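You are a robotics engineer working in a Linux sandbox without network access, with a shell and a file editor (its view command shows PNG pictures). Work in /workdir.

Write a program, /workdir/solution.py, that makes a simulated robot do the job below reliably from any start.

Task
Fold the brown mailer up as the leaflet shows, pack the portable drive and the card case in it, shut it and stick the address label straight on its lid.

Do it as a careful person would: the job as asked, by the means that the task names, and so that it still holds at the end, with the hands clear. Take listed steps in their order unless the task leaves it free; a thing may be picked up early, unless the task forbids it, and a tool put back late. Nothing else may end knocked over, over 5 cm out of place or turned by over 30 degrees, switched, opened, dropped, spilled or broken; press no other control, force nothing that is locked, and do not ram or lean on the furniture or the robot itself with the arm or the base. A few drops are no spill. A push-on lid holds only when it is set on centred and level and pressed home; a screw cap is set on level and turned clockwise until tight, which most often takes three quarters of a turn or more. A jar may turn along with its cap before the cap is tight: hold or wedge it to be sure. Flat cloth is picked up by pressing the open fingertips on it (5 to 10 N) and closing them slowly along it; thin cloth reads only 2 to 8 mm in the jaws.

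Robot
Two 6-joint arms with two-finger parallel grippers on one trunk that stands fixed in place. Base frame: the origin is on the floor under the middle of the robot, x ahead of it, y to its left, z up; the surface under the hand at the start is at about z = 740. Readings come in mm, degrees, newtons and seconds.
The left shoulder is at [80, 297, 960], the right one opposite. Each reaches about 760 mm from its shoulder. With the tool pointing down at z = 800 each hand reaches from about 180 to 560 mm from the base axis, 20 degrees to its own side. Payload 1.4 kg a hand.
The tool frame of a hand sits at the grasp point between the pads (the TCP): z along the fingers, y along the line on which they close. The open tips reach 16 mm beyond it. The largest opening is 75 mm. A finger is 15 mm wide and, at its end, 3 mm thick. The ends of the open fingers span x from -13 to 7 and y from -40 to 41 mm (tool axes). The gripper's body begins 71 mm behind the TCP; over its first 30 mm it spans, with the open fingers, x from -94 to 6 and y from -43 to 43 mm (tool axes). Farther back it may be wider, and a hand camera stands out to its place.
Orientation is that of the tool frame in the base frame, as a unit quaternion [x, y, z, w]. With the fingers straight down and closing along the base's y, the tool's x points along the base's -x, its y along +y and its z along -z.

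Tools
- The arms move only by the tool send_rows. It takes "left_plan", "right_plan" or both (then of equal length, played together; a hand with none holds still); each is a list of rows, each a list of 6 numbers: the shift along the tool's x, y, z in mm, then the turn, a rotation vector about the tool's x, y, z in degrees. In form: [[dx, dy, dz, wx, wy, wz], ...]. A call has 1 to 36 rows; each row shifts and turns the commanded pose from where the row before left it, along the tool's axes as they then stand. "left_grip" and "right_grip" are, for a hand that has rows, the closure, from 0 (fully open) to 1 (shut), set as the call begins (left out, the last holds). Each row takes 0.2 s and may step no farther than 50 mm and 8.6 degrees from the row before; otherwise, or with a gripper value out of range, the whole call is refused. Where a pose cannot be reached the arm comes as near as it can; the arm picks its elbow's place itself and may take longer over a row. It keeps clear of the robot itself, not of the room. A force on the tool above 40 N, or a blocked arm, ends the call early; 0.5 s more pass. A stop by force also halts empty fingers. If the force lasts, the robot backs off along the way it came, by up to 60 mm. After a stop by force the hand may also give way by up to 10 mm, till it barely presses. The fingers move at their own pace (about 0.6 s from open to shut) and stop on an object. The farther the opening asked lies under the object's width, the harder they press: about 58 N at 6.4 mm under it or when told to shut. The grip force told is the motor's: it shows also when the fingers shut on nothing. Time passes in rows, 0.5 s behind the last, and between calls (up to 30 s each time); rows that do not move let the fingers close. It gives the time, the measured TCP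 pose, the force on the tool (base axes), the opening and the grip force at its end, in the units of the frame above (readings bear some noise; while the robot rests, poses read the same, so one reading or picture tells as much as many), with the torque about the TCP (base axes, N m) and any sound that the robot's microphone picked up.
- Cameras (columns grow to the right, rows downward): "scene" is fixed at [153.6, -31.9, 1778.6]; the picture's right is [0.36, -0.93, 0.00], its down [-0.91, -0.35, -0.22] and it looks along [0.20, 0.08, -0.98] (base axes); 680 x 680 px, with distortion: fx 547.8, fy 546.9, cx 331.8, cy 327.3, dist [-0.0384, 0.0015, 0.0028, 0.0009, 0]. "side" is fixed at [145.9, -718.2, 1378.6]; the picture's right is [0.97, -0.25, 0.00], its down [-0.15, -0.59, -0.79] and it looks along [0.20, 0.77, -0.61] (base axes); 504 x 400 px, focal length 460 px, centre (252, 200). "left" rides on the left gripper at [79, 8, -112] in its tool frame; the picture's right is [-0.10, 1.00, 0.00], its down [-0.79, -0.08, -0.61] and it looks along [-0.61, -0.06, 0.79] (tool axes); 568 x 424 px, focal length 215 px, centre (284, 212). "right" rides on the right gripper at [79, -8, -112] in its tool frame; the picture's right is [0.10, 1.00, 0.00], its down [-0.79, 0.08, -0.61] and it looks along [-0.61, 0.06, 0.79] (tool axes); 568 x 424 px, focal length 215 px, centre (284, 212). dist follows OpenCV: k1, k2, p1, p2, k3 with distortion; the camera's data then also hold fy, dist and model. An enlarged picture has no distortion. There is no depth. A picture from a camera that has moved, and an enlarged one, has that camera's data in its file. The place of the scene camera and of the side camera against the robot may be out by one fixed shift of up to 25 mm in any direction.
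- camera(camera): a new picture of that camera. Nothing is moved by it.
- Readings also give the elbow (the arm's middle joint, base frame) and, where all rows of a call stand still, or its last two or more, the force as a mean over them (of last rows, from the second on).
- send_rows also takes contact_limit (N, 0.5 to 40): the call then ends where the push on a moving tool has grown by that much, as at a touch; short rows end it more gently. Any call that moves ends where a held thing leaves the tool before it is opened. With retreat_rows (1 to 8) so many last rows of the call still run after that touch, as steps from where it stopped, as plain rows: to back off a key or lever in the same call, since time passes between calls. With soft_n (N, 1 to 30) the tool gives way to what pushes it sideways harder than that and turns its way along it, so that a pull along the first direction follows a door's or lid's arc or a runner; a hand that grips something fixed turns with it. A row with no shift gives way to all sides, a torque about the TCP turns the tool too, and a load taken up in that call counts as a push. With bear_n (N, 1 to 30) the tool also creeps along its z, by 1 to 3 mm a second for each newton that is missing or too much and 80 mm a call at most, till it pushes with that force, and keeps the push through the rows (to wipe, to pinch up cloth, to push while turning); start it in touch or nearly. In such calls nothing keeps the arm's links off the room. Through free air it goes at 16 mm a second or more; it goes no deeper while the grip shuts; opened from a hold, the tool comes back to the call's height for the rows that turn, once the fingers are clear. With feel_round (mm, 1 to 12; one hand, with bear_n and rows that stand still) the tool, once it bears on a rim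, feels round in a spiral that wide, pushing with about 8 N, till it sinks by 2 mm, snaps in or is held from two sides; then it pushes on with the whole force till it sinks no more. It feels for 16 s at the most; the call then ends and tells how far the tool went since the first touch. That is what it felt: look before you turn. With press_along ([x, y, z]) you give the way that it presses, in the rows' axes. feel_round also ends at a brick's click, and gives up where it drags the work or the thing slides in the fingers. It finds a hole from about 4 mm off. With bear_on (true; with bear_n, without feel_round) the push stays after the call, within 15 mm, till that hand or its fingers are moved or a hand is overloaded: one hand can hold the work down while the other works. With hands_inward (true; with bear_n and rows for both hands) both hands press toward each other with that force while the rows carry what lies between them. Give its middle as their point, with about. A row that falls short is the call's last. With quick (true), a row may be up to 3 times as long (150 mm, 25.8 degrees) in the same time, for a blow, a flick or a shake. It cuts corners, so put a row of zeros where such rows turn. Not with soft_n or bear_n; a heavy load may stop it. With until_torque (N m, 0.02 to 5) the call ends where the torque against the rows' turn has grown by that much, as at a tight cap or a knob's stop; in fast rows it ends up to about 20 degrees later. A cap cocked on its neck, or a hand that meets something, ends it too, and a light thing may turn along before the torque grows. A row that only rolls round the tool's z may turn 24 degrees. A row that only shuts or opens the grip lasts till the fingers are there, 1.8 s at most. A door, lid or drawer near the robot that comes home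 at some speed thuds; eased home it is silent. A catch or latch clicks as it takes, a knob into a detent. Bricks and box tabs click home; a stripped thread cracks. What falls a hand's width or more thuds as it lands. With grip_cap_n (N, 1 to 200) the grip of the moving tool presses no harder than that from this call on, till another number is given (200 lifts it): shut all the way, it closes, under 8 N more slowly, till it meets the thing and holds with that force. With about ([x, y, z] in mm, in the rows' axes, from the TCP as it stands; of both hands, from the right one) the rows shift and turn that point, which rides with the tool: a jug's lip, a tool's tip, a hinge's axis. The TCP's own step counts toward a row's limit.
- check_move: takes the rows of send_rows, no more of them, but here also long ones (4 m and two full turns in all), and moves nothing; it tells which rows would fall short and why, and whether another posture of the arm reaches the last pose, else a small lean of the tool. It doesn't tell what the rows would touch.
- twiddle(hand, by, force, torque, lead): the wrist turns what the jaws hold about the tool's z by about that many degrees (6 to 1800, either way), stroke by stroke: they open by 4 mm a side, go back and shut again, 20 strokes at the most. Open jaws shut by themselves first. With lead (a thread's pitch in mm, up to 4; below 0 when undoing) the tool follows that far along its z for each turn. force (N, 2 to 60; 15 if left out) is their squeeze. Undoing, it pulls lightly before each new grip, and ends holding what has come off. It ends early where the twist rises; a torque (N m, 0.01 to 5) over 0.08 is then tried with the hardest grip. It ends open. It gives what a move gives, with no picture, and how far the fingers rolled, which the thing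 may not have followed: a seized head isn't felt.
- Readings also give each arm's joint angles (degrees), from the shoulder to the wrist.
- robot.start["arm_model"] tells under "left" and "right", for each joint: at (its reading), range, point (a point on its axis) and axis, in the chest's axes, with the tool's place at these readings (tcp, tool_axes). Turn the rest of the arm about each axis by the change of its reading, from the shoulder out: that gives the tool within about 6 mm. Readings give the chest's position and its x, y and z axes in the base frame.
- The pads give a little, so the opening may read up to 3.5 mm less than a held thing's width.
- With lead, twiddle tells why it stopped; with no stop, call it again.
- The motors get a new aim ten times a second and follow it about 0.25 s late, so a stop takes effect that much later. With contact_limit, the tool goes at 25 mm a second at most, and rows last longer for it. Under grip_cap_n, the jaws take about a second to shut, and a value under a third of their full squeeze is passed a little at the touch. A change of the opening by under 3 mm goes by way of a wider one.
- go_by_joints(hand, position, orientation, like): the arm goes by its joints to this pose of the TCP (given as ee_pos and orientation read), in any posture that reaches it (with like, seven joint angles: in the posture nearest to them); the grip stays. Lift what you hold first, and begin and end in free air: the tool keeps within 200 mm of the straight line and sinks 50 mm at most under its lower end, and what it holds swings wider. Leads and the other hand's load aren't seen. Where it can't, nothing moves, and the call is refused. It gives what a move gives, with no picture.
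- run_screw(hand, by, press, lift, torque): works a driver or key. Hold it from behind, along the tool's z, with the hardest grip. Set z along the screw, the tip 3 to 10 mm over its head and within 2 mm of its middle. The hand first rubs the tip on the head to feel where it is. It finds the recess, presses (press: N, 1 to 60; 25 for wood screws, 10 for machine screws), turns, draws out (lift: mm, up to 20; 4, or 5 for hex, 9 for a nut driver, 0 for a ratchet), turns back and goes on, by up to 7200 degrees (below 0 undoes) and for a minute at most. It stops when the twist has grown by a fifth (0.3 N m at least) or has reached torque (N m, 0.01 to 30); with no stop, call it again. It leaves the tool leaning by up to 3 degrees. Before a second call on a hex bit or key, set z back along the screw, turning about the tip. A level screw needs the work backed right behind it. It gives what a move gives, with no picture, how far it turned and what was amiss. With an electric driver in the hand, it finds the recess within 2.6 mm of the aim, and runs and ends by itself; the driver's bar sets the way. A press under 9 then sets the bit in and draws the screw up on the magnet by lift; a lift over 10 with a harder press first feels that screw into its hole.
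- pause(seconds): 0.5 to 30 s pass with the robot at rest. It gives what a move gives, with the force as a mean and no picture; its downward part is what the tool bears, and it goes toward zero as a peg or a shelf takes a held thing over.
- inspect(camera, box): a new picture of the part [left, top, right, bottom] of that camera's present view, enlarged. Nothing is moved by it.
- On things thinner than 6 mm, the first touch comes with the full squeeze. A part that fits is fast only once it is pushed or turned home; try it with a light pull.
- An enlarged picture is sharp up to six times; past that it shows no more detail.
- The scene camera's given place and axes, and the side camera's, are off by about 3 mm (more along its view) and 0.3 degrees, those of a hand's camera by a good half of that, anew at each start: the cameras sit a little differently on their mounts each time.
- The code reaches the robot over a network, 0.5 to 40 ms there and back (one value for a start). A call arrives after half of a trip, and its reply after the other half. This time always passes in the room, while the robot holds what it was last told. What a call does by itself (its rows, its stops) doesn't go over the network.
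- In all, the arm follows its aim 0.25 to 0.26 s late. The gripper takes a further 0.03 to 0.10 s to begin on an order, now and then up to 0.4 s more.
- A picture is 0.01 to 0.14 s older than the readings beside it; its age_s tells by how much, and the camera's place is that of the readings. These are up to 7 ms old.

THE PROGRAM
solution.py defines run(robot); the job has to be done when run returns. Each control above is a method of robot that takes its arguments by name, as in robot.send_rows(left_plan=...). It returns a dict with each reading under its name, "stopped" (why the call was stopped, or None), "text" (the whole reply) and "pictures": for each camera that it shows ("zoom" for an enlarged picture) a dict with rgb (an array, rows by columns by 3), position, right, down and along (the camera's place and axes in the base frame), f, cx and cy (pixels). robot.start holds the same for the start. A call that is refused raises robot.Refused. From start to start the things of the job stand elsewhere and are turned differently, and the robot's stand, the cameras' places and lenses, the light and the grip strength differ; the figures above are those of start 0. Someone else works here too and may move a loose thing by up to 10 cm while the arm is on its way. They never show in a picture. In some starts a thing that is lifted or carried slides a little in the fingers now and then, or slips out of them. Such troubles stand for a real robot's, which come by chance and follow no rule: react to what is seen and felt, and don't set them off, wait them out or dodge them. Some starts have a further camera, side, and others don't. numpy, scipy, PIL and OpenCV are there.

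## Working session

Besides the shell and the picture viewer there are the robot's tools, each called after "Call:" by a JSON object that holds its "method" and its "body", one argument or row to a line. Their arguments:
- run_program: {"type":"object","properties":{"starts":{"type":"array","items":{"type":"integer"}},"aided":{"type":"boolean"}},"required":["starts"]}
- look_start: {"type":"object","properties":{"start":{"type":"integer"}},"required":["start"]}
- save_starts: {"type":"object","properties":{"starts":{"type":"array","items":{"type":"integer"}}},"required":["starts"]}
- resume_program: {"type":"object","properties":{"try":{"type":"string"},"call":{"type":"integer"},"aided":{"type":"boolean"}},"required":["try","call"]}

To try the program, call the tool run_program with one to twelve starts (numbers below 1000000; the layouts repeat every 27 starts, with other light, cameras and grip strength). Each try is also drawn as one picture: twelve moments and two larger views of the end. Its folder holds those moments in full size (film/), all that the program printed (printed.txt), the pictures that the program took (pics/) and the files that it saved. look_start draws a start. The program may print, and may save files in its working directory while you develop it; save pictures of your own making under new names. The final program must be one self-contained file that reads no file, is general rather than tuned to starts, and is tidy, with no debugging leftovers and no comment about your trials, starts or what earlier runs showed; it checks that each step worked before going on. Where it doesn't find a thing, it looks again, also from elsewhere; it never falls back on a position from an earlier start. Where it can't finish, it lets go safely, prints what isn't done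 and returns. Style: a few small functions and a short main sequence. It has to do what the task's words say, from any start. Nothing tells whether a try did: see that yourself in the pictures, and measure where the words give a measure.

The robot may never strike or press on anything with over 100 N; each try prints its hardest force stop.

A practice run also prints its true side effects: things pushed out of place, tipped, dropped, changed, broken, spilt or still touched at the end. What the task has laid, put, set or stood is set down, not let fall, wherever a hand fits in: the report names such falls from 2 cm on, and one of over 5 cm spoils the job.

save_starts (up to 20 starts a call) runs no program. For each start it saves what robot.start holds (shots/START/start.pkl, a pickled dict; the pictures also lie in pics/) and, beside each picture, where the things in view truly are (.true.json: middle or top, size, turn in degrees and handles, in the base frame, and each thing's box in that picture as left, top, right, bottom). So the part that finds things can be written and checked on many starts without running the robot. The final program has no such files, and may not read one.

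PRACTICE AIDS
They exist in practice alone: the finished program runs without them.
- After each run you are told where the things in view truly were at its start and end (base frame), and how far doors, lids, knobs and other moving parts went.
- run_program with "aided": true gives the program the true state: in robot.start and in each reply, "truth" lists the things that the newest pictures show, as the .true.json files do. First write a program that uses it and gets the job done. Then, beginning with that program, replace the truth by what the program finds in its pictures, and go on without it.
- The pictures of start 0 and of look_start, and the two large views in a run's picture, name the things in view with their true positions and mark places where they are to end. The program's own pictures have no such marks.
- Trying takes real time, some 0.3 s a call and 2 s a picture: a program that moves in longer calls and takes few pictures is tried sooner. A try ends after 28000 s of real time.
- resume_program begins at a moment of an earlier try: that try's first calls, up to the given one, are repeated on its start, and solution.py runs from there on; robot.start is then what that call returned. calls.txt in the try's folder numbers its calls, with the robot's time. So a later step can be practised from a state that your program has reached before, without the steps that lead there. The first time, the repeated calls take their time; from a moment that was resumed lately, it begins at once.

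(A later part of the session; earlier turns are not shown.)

```bash
cd /workdir; cat dev/c_arm.py dev/d_rig.py
```

```text
# ---------------------------------------------------------------- the arms

class Stuck(Exception):
    """A step could not be brought to its end."""


WRIST = vec(44.1, 0, 166.3)
TIP = vec(0, 0, 16)
BAR = vec(6, 0, -57)
AXES = (2, 1, 1, 1, 0, 2)
STIFFNESS = vec(250, 450, 300, 18, 14, 7) * 1000 * np.radians(1) ** 2
LIMITS = np.array([(-140, 140), (-88, 118), (16, 175), (-88, 88), (-88, 88), (-118, 118)], float)


def hand(x, y, z, heading=0.0, lean_x=0.0, lean_y=0.0):
    """A tool pose by its fingertips' place, the heading of the fingers' broad side and the hand's lean."""
    R = turn((-lean_y, lean_x, 0)) @ turn(Z * heading) @ DOWN
    return pose(vec(x, y, z) - R @ TIP, R)


def hand_values(T):
    up = -T[:3, 2]
    lean = unit(up[:2]) * np.degrees(np.arccos(np.clip(up[2], -1, 1)))
    return vec(*apply(T, TIP), heading_of(turn((lean[1], -lean[0], 0)) @ T[:3, :3] @ DOWN), *lean)


def joints_for(s, T):
    """Joint angles (azimuth, shoulder, elbow, pitch, yaw, roll) that put hand s at the poses T."""
    wrist = T[:, :3, 3] - T[:, :3, :3] @ WRIST - vec(60, 300 * s, 960)
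    azimuth = np.degrees(np.arctan2(wrist[:, 1], wrist[:, 0]))
    M = Rotation.from_euler("z", -azimuth[:, None], degrees=True).as_matrix() @ T[:, :3, :3]
    pitch = np.degrees(np.arctan2(M[:, 0, 2], M[:, 2, 2])) % 360
    yaw = -np.degrees(np.arcsin(np.clip(M[:, 1, 2], -1, 1)))
    roll = np.degrees(np.arctan2(M[:, 1, 0], M[:, 1, 1]))
    out, up = np.hypot(wrist[:, 0], wrist[:, 1]) - 20 - 74 * sind(pitch), wrist[:, 2] - 74 * cosd(pitch)
    reach = np.hypot(out, up)
    bend = np.degrees(np.arccos(np.clip((reach ** 2 - 264 ** 2 - 252.25 ** 2) / (2 * 264 * 252.25), -1, 1)))
    shoulder = np.degrees(np.arctan2(out, up) - np.arctan2(252.25 * sind(bend), 264 + 252.25 * cosd(bend)))
    elbow = bend + 13.76 - np.maximum(reach - 516.25, 0)
    return np.stack([azimuth, shoulder, elbow, pitch - shoulder - bend - 13.76, yaw, roll], 1)


def joint_room(s, T):
    """How far the joints stay from their ends at each of the poses T."""
    q = joints_for(s, np.array(T))
    return np.minimum(q - LIMITS[:, 0], LIMITS[:, 1] - q).min(1)


def frames_of(s, q):
    steps = [pose((60, 300 * s, 960), turn(Z * q[0])), pose(20 * X, turn(Y * q[1])),
             pose(264 * Z, turn(Y * (q[2] - 13.76))), pose(252.25 * Z, turn(Y * (q[3] + 13.76))),
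             pose(74 * Z, turn(X * q[4])), pose(R=turn(Z * q[5]))]
    return list(accumulate(steps, np.matmul))


def joint_frames(s, T):
    return frames_of(s, joints_for(s, T[None])[0])


def feasible(s, T):
    """T, or where a joint is at its end, the pose that turns about the fingertips as that joint demands."""
    tip = apply(T, TIP)
    for _ in range(40):
        if joint_room(s, [T])[0] >= 0:
            return T
        q = np.clip(joints_for(s, T[None])[0], LIMITS[:, 0] + 0.3, LIMITS[:, 1] - 0.3)
        T = frames_of(s, q)[-1] @ pose(WRIST)
        short = tip - apply(T, TIP)
        T = pose(short) @ about(apply(T, TIP), 0.1 * np.cross(T[:3, 2], short) * (q[2] < 17)) @ T
    raise Stuck(f"a pose lies beyond the {HAND[s]} arm's reach")


def twist(axis, point, centre):
    return np.r_[np.radians(np.cross(axis, centre - point)), axis]


# What an arm's readings may miss: joint offsets, sag, shift and tilt of its mount, shift of its camera.
FAULT_MEAN = {s: np.zeros(19) for s in (1, -1)}
FAULT_SIGMA = np.r_[1, 1, 1, 2, 1.2, 1.5, 0.3, 0.3, 1, 0.5, 0.5, 7, 3, 3, 0.6, 0.8, 1.5, 1.5, 1.5]


def fault_effects(s, T, camera=False):
    """How each fault shifts and turns the tool (or its camera) about the TCP."""
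    frames, tcp = joint_frames(s, T), T[:3, 3]
    weight = apply(T, (-54, 0, -126))
    joints = [twist(F[:3, axis], F[:3, 3], tcp) for F, axis in zip(frames, AXES)]
    sag = [j * (np.cross(F[:3, 3] - weight, Z) @ j[3:]) / 100 for F, j in zip(frames[1:], joints[1:])]
    tilt = [twist(axis, frames[0][:3, 3], tcp) for axis in (X, Y)]
    return np.vstack([joints, sag, np.eye(3, 6), tilt, np.c_[T[:3, :3].T * camera, np.zeros((3, 3))]]).T


def nudged(T, change, centre):
    return pose(change[:3]) @ about(centre, change[3:]) @ T


def give(s, T, force, point):
    """How far the command must lie beyond pose T (shift and turn) to push with this force at this point."""
    joints = np.array([twist(F[:3, axis], F[:3, 3], point) for F, axis in zip(joint_frames(s, T), AXES)])
    return (joints[:, :3] @ force / STIFFNESS) @ joints


def corners(x, y, z):
    return np.array(list(product(x, y, z)), float)


def hand_parts(s, opening):
    """Corner points, in the tool frame, of convex parts that together hold the hand; the last two are its camera."""
    sections = [(16, -6, 2.5), (-14, -32, 7), (-35, -50, 15), (-52, -95, 23), (-72, -95, 38)]
    parts = []
    for side in (1, -1):
        rings = [corners((6, x), (side * opening / 2, side * (opening / 2 + t)), [z]) for z, x, t in sections]
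        parts += [np.vstack(rings[:3]), np.vstack(rings[2:])]
    return parts + [corners((-95, 6), (-50, 50), (-71, -101)), corners((-80, -8), (-36, 36), (-101, -200)),
                    corners((-10, 80), (-5 + 5 * s, 5 + 5 * s), (-125, -142)),
                    corners((72, 103), (8 * s - 14, 8 * s + 14), (-112, -144))]


# The upper arm, the forearm, the wrist and its motor, each in the frame of its joint.
LINKS = [(1, corners((-45, 45), (-45, 45), (-45, 309))), (2, corners((-38, 38), (-38, 38), (-38, 285))),
         (3, corners((-32, 32), (-38, 38), (-32, 106))), (3, corners((-102, -25), (-31, 31), (25, 106)))]


def arm_parts(s, T, opening):
    frames = joint_frames(s, T)
    return [apply(T, part) for part in hand_parts(s, opening)] + [apply(frames[i], part) for i, part in LINKS]


CHEST = corners((-100, 150), (-400, 400), (860, 897))


def room(s, poses):
    """The least of the joints' room (degrees) and a third of the arm's distance from the chest, at each pose."""
    gaps = []
    for T in poses:
        parts = np.array(arm_parts(s, T, 0)[4:])[[0, 1, 2, 3, 5, 6, 7]]
        skin = (parts[:, None] + parts[:, :, None]) / 2
        gaps.append(np.maximum(skin - CHEST.max(0), CHEST.min(0) - skin).max(-1).min())
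    return np.minimum(joint_room(s, poses), np.array(gaps) / 3)


def roomiest(s, options, poses_of, wanted=6.0):
    """The first option whose poses all leave the arm the room wanted, else the one that leaves it most."""
    rooms = []
    for option in options:
        rooms.append(room(s, poses_of(option)).min())
        if rooms[-1] >= wanted:
            break
    return options[np.argmax(rooms)]


def within_reach(s, T, axis=Y, wanted=6.0):
    """T, turned about this axis through the fingertips by as little as the arm needs."""
    poses = [about(apply(T, TIP), axis * lean) @ T for lean in sorted(range(-30, 31, 2), key=abs)]
    return roomiest(s, poses, lambda option: [option], wanted)


# ---------------------------------------------------------------- the robot, and what it believes

FAULTS = {1: slice(0, 19), -1: slice(19, 38), "scene": slice(38, 44), "mailer": slice(44, 47)}
FAR = 50.0


class Rig:
    """Moves the hands to true poses; keeps one Gaussian belief about the arms' faults, the scene camera's
    and the mailer's place, and refines it with every picture."""

    def __init__(self, robot):
        self.robot, self.reply = robot, robot.start
        self.scene = View(robot.start["pictures"]["scene"])
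        self.aim = {s: self.reading(s) for s in HAND}
        self.mean = np.r_[FAULT_MEAN[1], FAULT_MEAN[-1], np.zeros(9)]
        self.cov = np.diag(np.r_[FAULT_SIGMA, FAULT_SIGMA, 12, 12, 12, 0.3, 0.3, 0.3, 30, 30, 10] ** 2)
        self.angles = {name: 0.0 for name in PANELS if name != "floor"}
        self.clicks, self.rests, self.unsure, self.places = 0, {}, set(), {}

    @property
    def mailer(self):
        return on_table(*self.mean[FAULTS["mailer"]])

    def reading(self, s):
        quaternion = self.reply[HAND[s] + "_orientation"]
        return pose(self.reply[HAND[s] + "_ee_pos"], Rotation.from_quat(quaternion).as_matrix())

    def opening(self, s):
        return self.reply[HAND[s] + "_grip_width"]

    def load(self, s):
        return self.reply[HAND[s] + "_wrist_force"][2]

    def corrected(self, s, T, sign=1):
        return nudged(T, sign * fault_effects(s, T) @ self.mean[FAULTS[s]], T[:3, 3])

    def where(self, s):
        return self.corrected(s, self.reading(s))

    def aimed(self, s):
        return self.corrected(s, self.aim[s])

    def at(self, s, x, y, z, heading=0.0, lean_x=0.0, lean_y=0.0):
        """A pose in the mailer's frame, given as for the left hand and mirrored for the right."""
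        return within_reach(s, self.mailer @ hand(x, s * y, z, s * heading, lean_x, s * lean_y), self.mailer[:3, 1])

    def row_poses(self, paths, step):
        """Poses, row by row, through each hand's waypoints; the hands pass their waypoints together."""
        last = {s: hand_values(self.aim[s]) for s in paths}
        poses = {s: [] for s in paths}
        for i in range(max(map(len, paths.values()))):
            goal = {s: hand_values(path[min(i, len(path) - 1)]) for s, path in paths.items()}
            change = np.array([goal[s] - last[s] for s in paths])
            turning = np.hypot(change[:, 3], np.linalg.norm(change[:, 4:], axis=1)).max()
            n = int(max(np.linalg.norm(change[:, :3], axis=1).max() / step, turning / 6.5)) + 1
            for s in paths:
                poses[s] += [feasible(s, hand(*values)) for values in np.linspace(last[s], goal[s], n + 1)[1:]]
            last = goal
        return poses

    def play(self, poses, **orders):
        """Sends one call's rows. Returns why they were stopped, if they were."""
        for s, path in poses.items():
            rows = [inv(a) @ b for a, b in zip([self.aim[s]] + path, path)]
            orders[HAND[s] + "_plan"] = [np.r_[row[:3, 3], turn_of(row)].round(4).tolist() for row in rows]
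            self.aim[s] = path[-1]
        pressed = {s: self.reading(s) for s in HAND if self.load(s) > 10}
        self.reply = self.robot.send_rows(**orders)
        self.clicks += self.reply["text"].count("click")
        if self.reply["stopped"] or "out of reach" in self.reply["text"]:
            self.aim, self.unsure = {s: pressed.get(s, self.reading(s)) for s in HAND}, set(HAND)
            return self.reply["stopped"] or "a hand fell short of its aim"

    def move(self, paths, step=40, grip=None, wait=0, carrying=False, **orders):
        """Takes each hand along its path in rows of this many mm, after setting its grip."""
        poses = self.row_poses({s: [self.corrected(s, T, -1) for T in path] for s, path in paths.items()}, step)
        for s in paths:
            poses[s] += [poses[s][-1]] * wait
            if grip is not None:
                orders[HAND[s] + "_grip"] = float(grip)
        idle, slips = {s: [self.aim[s]] for s in HAND if s not in paths}, 0
        while any(poses.values()):
            stop = self.play({s: path[:36] for s, path in poses.items()}, **orders)
            if not stop:
                poses = {s: path[36:] for s, path in poses.items()}
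            elif "left the tool" in stop and not carrying and slips < 3:
                row, slips = int(re.search(r"row (\d+)|$", stop)[1] or 1), slips + 1
                poses = self.row_poses({**idle, **{s: path[min(row, len(path)) - 1:] for s, path in poses.items()}}, 12)
            else:
                raise Stuck(stop)

    def reach(self, s, T, **options):
        """Moves to T in free air, and makes up for what the joints' friction leaves."""
        self.move({s: [T]}, **options)
        for _ in range(2):
            short = apply(T, TIP) - apply(self.where(s), TIP)
            if np.linalg.norm(short) > 2:
                self.move({s: [pose(0.8 * short) @ self.aimed(s)]}, step=3, carrying=options.get("carrying", False))

    def grip(self, s, closure, force=200):
        aims = dict(self.aim)
        if self.play({s: [self.aim[s]] * 5}, grip_cap_n=force, **{HAND[s] + "_grip": float(closure)}):
            self.play(self.row_poses({s: [T] for s, T in aims.items()}, 12))

    def touch(self, s, T, start=7.0, lowest=-9.0):
        """Lowers the hand from above T till it bears on something. Returns T at the height of that touch."""
        for height in np.arange(start, lowest, -2.0):
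            self.move({s: [pose(height * Z) @ T]}, step=15)
            if self.load(s) > 4.5:
                break
        return pose((self.where(s)[2, 3] - T[2, 3]) * Z) @ T

    def pushing(self, s, T, force, part=TIP):
        """The aim at which this part of the hand, held at T, presses with this force (mailer's axes, mirrored)."""
        point = apply(T, part)
        return nudged(T, give(s, T, self.mailer[:3, :3] @ (vec(1, s, 1) * force), point), point)

    def bearing(self, s, force, inward=0.0):
        """The aim at which a hand that rests on the mailer presses it down."""
        T, part = self.rests[s]
        return self.pushing(s, T, (0, -inward, -force), part)

    def settle(self, s):
        """After a stop the command is not known; in free air it is where the hand is."""
        if s in self.unsure:
            self.aim[s] = self.reading(s)
            self.unsure.discard(s)

    def view(self, camera, centre=None, radius=None):
        """A new picture of a hand's camera or of the scene camera, which may be enlarged round a point."""
        name = HAND.get(camera, camera)
        if radius and camera == "scene":
            half = radius * self.scene.f[0] / np.linalg.norm(centre - self.scene.T[:3, 3])
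            middle = np.clip(self.scene.project(centre), half, np.array(self.scene.rgb.shape[1::-1]) - half)
            box = np.r_[middle - half, middle + half].round().astype(int).tolist()
            view = View(self.robot.inspect(camera=name, box=box)["pictures"]["zoom"])
        else:
            view = View(self.robot.camera(camera=name)["pictures"][name])
        view.camera, view.read = camera, view.T
        view.pivot = (self.reading(camera) if camera in HAND else view.T)[:3, 3]
        view.effects = np.zeros((6, len(self.mean)))
        view.effects[:, FAULTS[camera]] = fault_effects(camera, self.reading(camera), True) if camera in HAND else np.eye(6)
        view.T = nudged(view.read, view.effects @ self.mean, view.pivot)
        for s in HAND:
            parts = arm_parts(s, self.where(s), self.opening(s))
            view.hide(parts[:6] if s == camera else parts, 5)
        view.hide([CHEST], 5)
        return view

    def first_guess(self, views, angles):
        """Searches each view for the mailer. Returns the shifts of the cameras and of the mailer that explain it."""
        believed = self.mean[FAULTS["mailer"]]
        found = [find_mailer(view, believed, angles, (120, 120, 20)) for view in views]
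        best = max(zip(found, views), key=lambda f: f[0][0] + 0.2 * (f[1].camera == "scene"))[0][1]
        shifts = []
        for view, (share, place) in zip(views, found):
            D = on_table(*best) @ inv(on_table(*place)) if share > 0.3 else np.eye(4)
            shifts += [apply(D, view.pivot) - view.pivot, turn_of(D)]
        return np.concatenate(shifts + [best - believed])

    def fit(self, views, guesses, moved):
        """The best fit among the guesses: the share of the outline found, the new belief and the crease angles."""
        cov = self.cov.copy()
        cov[FAULTS["mailer"], FAULTS["mailer"]] += np.diag([moved, moved, moved / 3]) ** 2
        H = np.vstack([view.effects for view in views] + [np.eye(len(cov))[FAULTS["mailer"]]])
        play = [vec(0.8, 0.8, 0.8, 0.35, 0.35, 0.25) * (1 if view.camera in HAND else 0.05) for view in views]
        spread = H @ cov @ H.T + np.diag(np.r_[np.concatenate(play), 0, 0, 0] ** 2)
        bent = [12.0 if any(name in guess for guess in guesses) else 1.0 for name in self.angles]
        prior, gain = block_diag(spread, np.diag(bent) ** 2), cov @ H.T @ np.linalg.inv(spread)
        expected, n = H @ self.mean, len(H)
        start, fits = np.zeros(len(prior)), []
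        if moved >= FAR:
            start[:n] = self.first_guess(views, {**self.angles, **guesses[0]})
        for guess in guesses:
            angles = {**self.angles, **guess}

            def model(x):
                z = expected + x[:n]
                places = [inv(nudged(v.read, z[6 * i:6 * i + 6], v.pivot)) @ on_table(*z[-3:]) for i, v in enumerate(views)]
                return places, {name: angle + change for (name, angle), change in zip(angles.items(), x[n:])}

            x, left, share = fit_outline(views, model, prior, (20, 12, 7, 4, 2.5, 2), start)
            fits.append((share, self.mean + gain @ x[:n], cov - gain @ (spread - left[:n, :n]) @ gain.T, model(x)[1]))
        return max(fits, key=lambda fit: fit[0])

    def look(self, cameras, *guesses, moved=3.0):
        """Fits the mailer to new pictures. It may have moved by so much, and the creases that the guesses name
        may be far off their last angles. Tells whether it was found."""
        centre = apply(self.mailer, (np.interp(self.angles["back"], (0, 90), (90, 20)), 0, 40))
        views = [self.view(camera, centre, 320) for camera in cameras]
        fits = [self.fit(views, guesses or [{}], moved)]
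        if fits[0][0] < 0.6 and moved < FAR:
            share, *belief = self.fit(views, guesses or [{}], FAR)
            fits.append((share - 0.08, *belief))
        share, *belief = max(fits, key=lambda fit: fit[0])
        if share > 0.45:
            self.mean, self.cov, self.angles = belief
        self.views, self.share = views, share
        return share > 0.45
```

```bash
cd /workdir; cat dev/f_fold.py dev/g_lid.py
```

```text
# ---------------------------------------------------------------- folding

READY = (-20, 230, 130, -60, 0, 10)
PRESS = 20.0


def go(rig, s, *places, **options):
    rig.move({s: [rig.at(s, *place) for place in places]}, **options)


def raised(T, height):
    return pose(height * Z) @ T


def hold_down(rig, s, x, y, *lean, grip=1.0, force=PRESS):
    """Pins the card to the table with the fingertips."""
    go(rig, s, (x, y, 70, *lean), (x, y, 25, *lean), grip=grip)
    rig.rests[s] = rig.touch(s, rig.at(s, x, y, 3, *lean)), TIP
    rig.move({s: [rig.bearing(s, force)]}, step=12)


def let_up(rig, s, height=80):
    T, _ = rig.rests.pop(s)
    rig.move({s: [T, raised(T, 12)]}, step=10)
    rig.move({s: [raised(T, height)]})
    rig.settle(s)


def scoop(rig, s, x, crease, edge, lean_x, push):
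    """Bends a flat flap up: one pad slides along the table to its edge, pushes on it and takes it along."""
    length = edge - crease

    def pad(angle, out=0.0, up=0.0):
        place = (x, crease + length * cosd(angle) + out, length * sind(angle) + up)
        return rig.at(s, *place, 0, lean_x, 14) @ pose((0, -15 * s, 0))

    rig.move({s: [pad(0, 6, 100), pad(0, 6, 20)]}, grip=0.6)
    level = (rig.touch(s, pad(0, 6, 2)) - pad(0, 6))[2, 3]
    counter = {-s: [rig.bearing(-s, PRESS, push / 2)]}
    rig.move({s: [rig.pushing(s, pad(0, 0, level), (0, -push, -8))], **counter}, step=8)
    rig.move({s: [rig.pushing(s, pad(0, 0, level + 4), (0, -push, 0))]}, step=1.5)
    rig.move({s: [rig.pushing(s, pad(a, 0, level), (0, -push, 2 - a / 12)) for a in (10, 20, 30, 40, 50)]}, step=3.5)
    rig.move({s: [pad(50), pad(40, 20), pad(40, 30, 50)], -s: [rig.bearing(-s, PRESS)]}, step=15)


def wing_pinch(rig, s, tipped, back, wing, swivel):
    """The pose that holds a wing at these angles; the pads swivel on it, so that the arm can follow."""
    T = about(vec(-DEPTH, 0, HALF), -Y * tipped) @ folded({"back": back, ("wing", s): wing})["wing", s]
    return rig.mailer @ T @ pose((197, 117 * s, HALF), turn(Z * swivel * s) @ turn(-X * 90 * s) @ DOWN)


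def carry_wing(rig, s, *stages, step=14):
    rig.move({s: [wing_pinch(rig, s, *stage) for stage in stages]}, step=step)


def pinch_wing(rig, s):
    T = wing_pinch(rig, s, 0, 0, 38, 22) @ pose((0, -7 * s, 0))
    beside = pose(rig.mailer[:3, 1] * 50 * s) @ T
    rig.move({s: [raised(beside, 60), beside]}, grip=0.6)
    rig.move({s: [T]}, step=10)
    rig.grip(s, 1, force=15)


def leave_wing(rig, s):
    rig.grip(s, 0.6)
    rig.move({s: [rig.aimed(s) @ pose((0, 0, -60))]}, step=20)


def dwell(rig, seconds):
    """A fold that is held sets further."""
    rig.reply = rig.robot.pause(seconds=seconds)
    rig.clicks += rig.reply["text"].count("click")


def pin_side(rig, s):
    hold_down(rig, s, 0, 208, -90, 0, 21, grip=0)


BACK_WAY = ((0, 15, 34, 15), (0, 30, 32, 8), (0, 45, 28, -2), (0, 60, 22, -15), (0, 75, 12, -27), (0, 90, 0, -37),
            (0, 105, -10, -38), (0, 120, -15, -38), (0, 135, -22, -38), (0, 150, -30, -40), (0, 160, -30, -34))


def set_back(rig, s):
    carry_wing(rig, s, (0, 65, 5, -22), (0, 85, 0, -35), *BACK_WAY[6:])
    dwell(rig, 30)
    carry_wing(rig, s, *BACK_WAY[-2:5:-1], (0, 95, 0, -38), step=20)
    leave_wing(rig, s)


def set_front(rig, s):
    """Pushes the front wall over as far as it goes and holds it there."""
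    def finger(angle, force):
        lean = np.clip(angle - 100, -25, -12)
        face = max(lean + 98, angle)
        outward = vec(-sind(angle), 0, -cosd(angle))
        tip = vec(-DEPTH - 62 * cosd(angle), -75, 62 * sind(angle) + HALF) + 13 * vec(cosd(face), 0, -sind(face))
        return rig.pushing(s, rig.at(s, *(tip + 3.5 * outward), -90, lean, 33), -force * outward - 2 * Z * (force > 4))

    go(rig, s, (-140, -75, 90, -90, -20, 33), (-135, -75, 13, -90, -25, 33), grip=1)
    way = ((25, 0), (45, 4), (60, 5), (75, 5), (90, 5), (110, 6), (130, 7), (148, 10))
    rig.move({s: [finger(*stage) for stage in way]}, step=8)
    dwell(rig, 30)
    rig.move({s: [finger(*stage) for stage in ((130, 4), (110, 2), (85, 0))]}, step=12)
    go(rig, s, (-90, -75, 55, -90, -20, 33), (-90, 0, 130, -90, -15, 20))


def turn_ear(rig, s, name, most=135):
    """Pushes an ear in beyond square and holds it there. The fingertip sinks all the while, which keeps the wall up."""
    way = 1 if name == "back ear" else -1

    def finger(angle, height):
        T = folded({**rig.angles, (name, s): angle})[name, s]
        late = np.clip((angle - 90) / 45, 0, 1)
        lean = vec(48, -42, 33) + late * vec(7, -5, -11) if way > 0 else vec(-90, -12, 46) + late * vec(0, 6, 0)
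        tip = apply(T, (way * (DEPTH + height), s * (EAR + 46), -3)) * (1, s, 1)
        return rig.pushing(s, rig.at(s, *tip, *lean), T[:3, 2] * (1, s, 1) * 1.5 * (angle > 10))

    outward = pose(rig.mailer[:3, 1] * 45 * s)
    start = min(rig.angles[name, s] - 22, 50)
    T = finger(start, 30)
    rig.move({s: [raised(outward @ T, 90), raised(outward @ T, 15), T]}, grip=1, grip_cap_n=200)
    stages = np.linspace(start, most, 8)[1:]
    rig.move({s: [finger(angle, np.interp(angle, (60, most), (30, 17))) for angle in stages]}, step=8)
    dwell(rig, 25)
    rig.move({s: [finger(110, 15), finger(85, 14), finger(60, 14), raised(outward @ finger(60, 14), 100)]}, step=15)


SWEEP = ((208, 22, -15, 50), (200, 45, -18, 50), (184, 72, -25, 45), (153, 98, -35, 38), (116, 111, -44, 30))
ROLL = ((88, 58, 28, 7), (90, 50, 20, 6), (92, 41, 10, 4), (95, 32, 0, 2))


def sweep_side(rig, s):
    """The shut fingers slide under the curled end of a side flap and swing it upright."""
    go(rig, s, (10, 245, 70, 0, -15, 50), (10, 245, 25, 0, -15, 50), grip=1, grip_cap_n=200)
    level = apply(rig.touch(s, rig.at(s, 10, 245, 4, 0, -15, 50)), TIP)[2] - TABLE
    go(rig, s, (10, 245, level + 3, 0, -15, 50), (10, 213, level + 3, 0, -15, 50), step=8)
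    for i, (y, z, back, out) in enumerate(SWEEP):
        go(rig, s, (10 + 5 * i, y, z, 0, back, out), step=12)


def roll_side(rig, s):
    """One finger rolls the flap over and down into the box while the other backs the outer wall.
    It presses near the creases, so that both of them bend."""
    def jaws(y, z, lean, force):
        return rig.pushing(s, rig.at(s, 30, y, z, 0, -46, lean), -force * Z)

    rig.move({s: [jaws(104, 96, 30, 0), jaws(84, 79, 30, 1), jaws(87, 68, 30, 4)]}, step=7, grip=1 - 54 / 75); tr(rig,s,'over')
    rig.grip(s, 1 - 28 / 75); tr(rig,s,'narrowed')
    if rig.rests[-s][1] is TIP:
        let_up(rig, -s, 110)
        go(rig, -s, READY)
    for stage in ROLL:
        rig.move({s: [jaws(*stage)]}, step=4); tr(rig,s,str(stage))
        if rig.load(s) > 20:
            raise Stuck("an inner wall jams on the ears")


def latch_side(rig, s):
    """The bar between the jaws presses the double wall down; the jaws, loose and gently shut by turns,
    guide its tabs into the floor."""
    clicks = rig.clicks
    rig.rests[s] = rig.at(s, 30, 95, 20, 0, -48, -3), BAR
    rig.grip(s, 1 - 13 / 75)
    for attempt in range(5):
        rig.move({s: [raised(rig.rests[s][0], 5)]}, step=4)
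        if attempt:
            rig.grip(s, 1, force=7); tr(rig,s,'closed %.1f'%rig.opening(s))
        for force in range(12, 45, 5):
            rig.move({s: [rig.bearing(s, force)]}, step=4)
            if rig.load(s) > 25:
                break
        dwell(rig, 3); tr(rig,s,'held %d'%force)
        rig.grip(s, 1 - 13 / 75)
        dwell(rig, 6); tr(rig,s,'eased')
        if rig.clicks > clicks:
            return rig.move({s: [rig.bearing(s, PRESS + 4)]}, step=4)
    raise Stuck("an inner wall's tabs do not click home")


def leave_wall(rig, s):
    rig.move({s: [rig.bearing(s, 0)]}, step=10)
    rig.grip(s, 0.6)
    let_up(rig, s, 110)


# ---------------------------------------------------------------- the lid

HINGE, LID_END = 124.6, 244.6


def beside_card(s, point, swivel):
    """A tool pose in a flat panel's frame: the pads parallel to the card, the fingers coming in from side s."""
    return pose(point, turn(Z * swivel * s) @ turn(-X * 90 * s) @ DOWN)


def pin_load(rig, s):
    """Holds the box down by what is packed in it."""
    go(rig, s, (-15, 32, 110, 0, -34, 14), (-15, 32, 45, 0, -34, 14), grip=1, grip_cap_n=200)
    rig.rests[s] = rig.touch(s, rig.at(s, -15, 32, 22, 0, -34, 14)), TIP
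    rig.move({s: [rig.bearing(s, 16)]}, step=12)


def bend_flap(rig, s):
    """Pinches the tuck flap by its corner and turns it over while the lid leans back."""
    def held(slope, flap, out=0.0):
        T = folded({**rig.angles, "lid": 180 - rig.angles["back"] - slope, "flap": flap})["flap"]
        return rig.mailer @ T @ beside_card(s, (LID_END + 38, 62 * s, HALF), -48) @ pose((0, 0, -out))

    slope, flap = 180 - rig.angles["back"] - rig.angles["lid"], rig.angles["flap"]
    rig.move({s: [rig.at(s, 40, 190, 235, -90, 0, 35), held(slope, flap, 50)]}, grip=0.5)
    rig.move({s: [held(slope, flap)]}, step=12)
    rig.grip(s, 1, force=45); tr(rig,s,'pinched %.1f'%rig.opening(s),'side')
    rig.move({s: [held(*stage) for stage in ((102, 25), (112, 55), (120, 85), (124, 116))]}, step=10); tr(rig,s,'bent','side')
    rig.move({s: [held(*stage) for stage in ((110, 85), (97, 64), (84, 56), (90, 56))]}, step=15)
    rig.grip(s, 0.6)
    rig.move({s: [held(90, 56, 70)]}, step=20)


def crimp_wing(rig, s):
    """One finger pushes a wing round its crease, with a wide swing since the lid gives way;
    then the jaws squeeze the fold till it has set beyond square."""
    lid = rig.mailer @ folded(rig.angles)["lid"]

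    def jaws(ahead, beyond, opening=52.0, force=0.0):
        tip = vec(182, (WING + beyond) * s, HALF + ahead - opening / 2)
        push = force * unit(vec(0, -ahead * s, max(beyond, 0) + 1e-3))
        T = within_reach(s, lid @ beside_card(s, tip, -28) @ pose(-TIP), 12, Z)
        return rig.pushing(s, T, (inv(rig.mailer) @ lid)[:3, :3] @ push * (1, s, 1))

    rig.move({s: [jaws(-18, 78), jaws(-20, 40)]}, grip=1 - 52 / 75, grip_cap_n=200)
    swing = ((22, 38, 1.5), (43, 30, 2.5), (48, 15, 3.5), (43, -4, 4))
    rig.move({s: [jaws(ahead, beyond, force=force) for ahead, beyond, force in swing]}, step=8); tr(rig,s,'swung')
    rig.move({s: [jaws(35, -17, 40, 4)]}, step=3, grip=1 - 40 / 75); tr(rig,s,'round')
    for opening in (29, 18, 8):
        rig.move({s: [jaws(opening - 4, -24, opening)]}, step=3, grip=1 - opening / 75)
    tr(rig,s,'squeezed %.1f'%rig.opening(s))
    dwell(rig, 20)
    rig.move({s: [jaws(35, -15, 42), jaws(35, 15, 42), jaws(35, 15, 42) @ pose((0, 0, -60))]}, step=8, grip=1 - 42 / 75)


def back_stop(rig, s):
    """Plants the fingertips on the table behind the box."""
    go(rig, s, (105, 150, 80, 0, 0, 35), (100, 28, 30, 0, 8, 39), (75, 28, 20, 0, 8, 39), grip=1, step=25)
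    rig.rests[s] = rig.touch(s, rig.at(s, 73, 28, 3, 0, 8, 39)), TIP
    rig.move({s: [rig.bearing(s, 15)]}, step=12)


def on_lid(rig, s, slope, flap, below):
    """The aim at which one fingertip holds the tuck flap at this angle, so far below its crease,
    and the other one lies on the lid."""
    poses = folded({**rig.angles, "lid": 180 - rig.angles["back"] - slope, "flap": flap})
    tilt = min(slope - np.degrees(np.arcsin((below * sind(flap) + HALF) / 46)), 10)
    tip = apply(poses["flap"], (LID_END + below, -22, 0)) + 4.5 * Z
    T = about(tip * (1, s, 1), Y * tilt) @ hand(tip[0] + 23, s * tip[1], tip[2], -90 * s, 0, (38 + 0.25 * slope) * s)
    spring = (flap - rig.angles["flap"]) / 6 * np.clip((below - 16) / 14, 0, 1)
    return rig.pushing(s, rig.mailer @ T, spring * poses["flap"][:3, 2] + 1.5 * poses["lid"][:3, 2])
```

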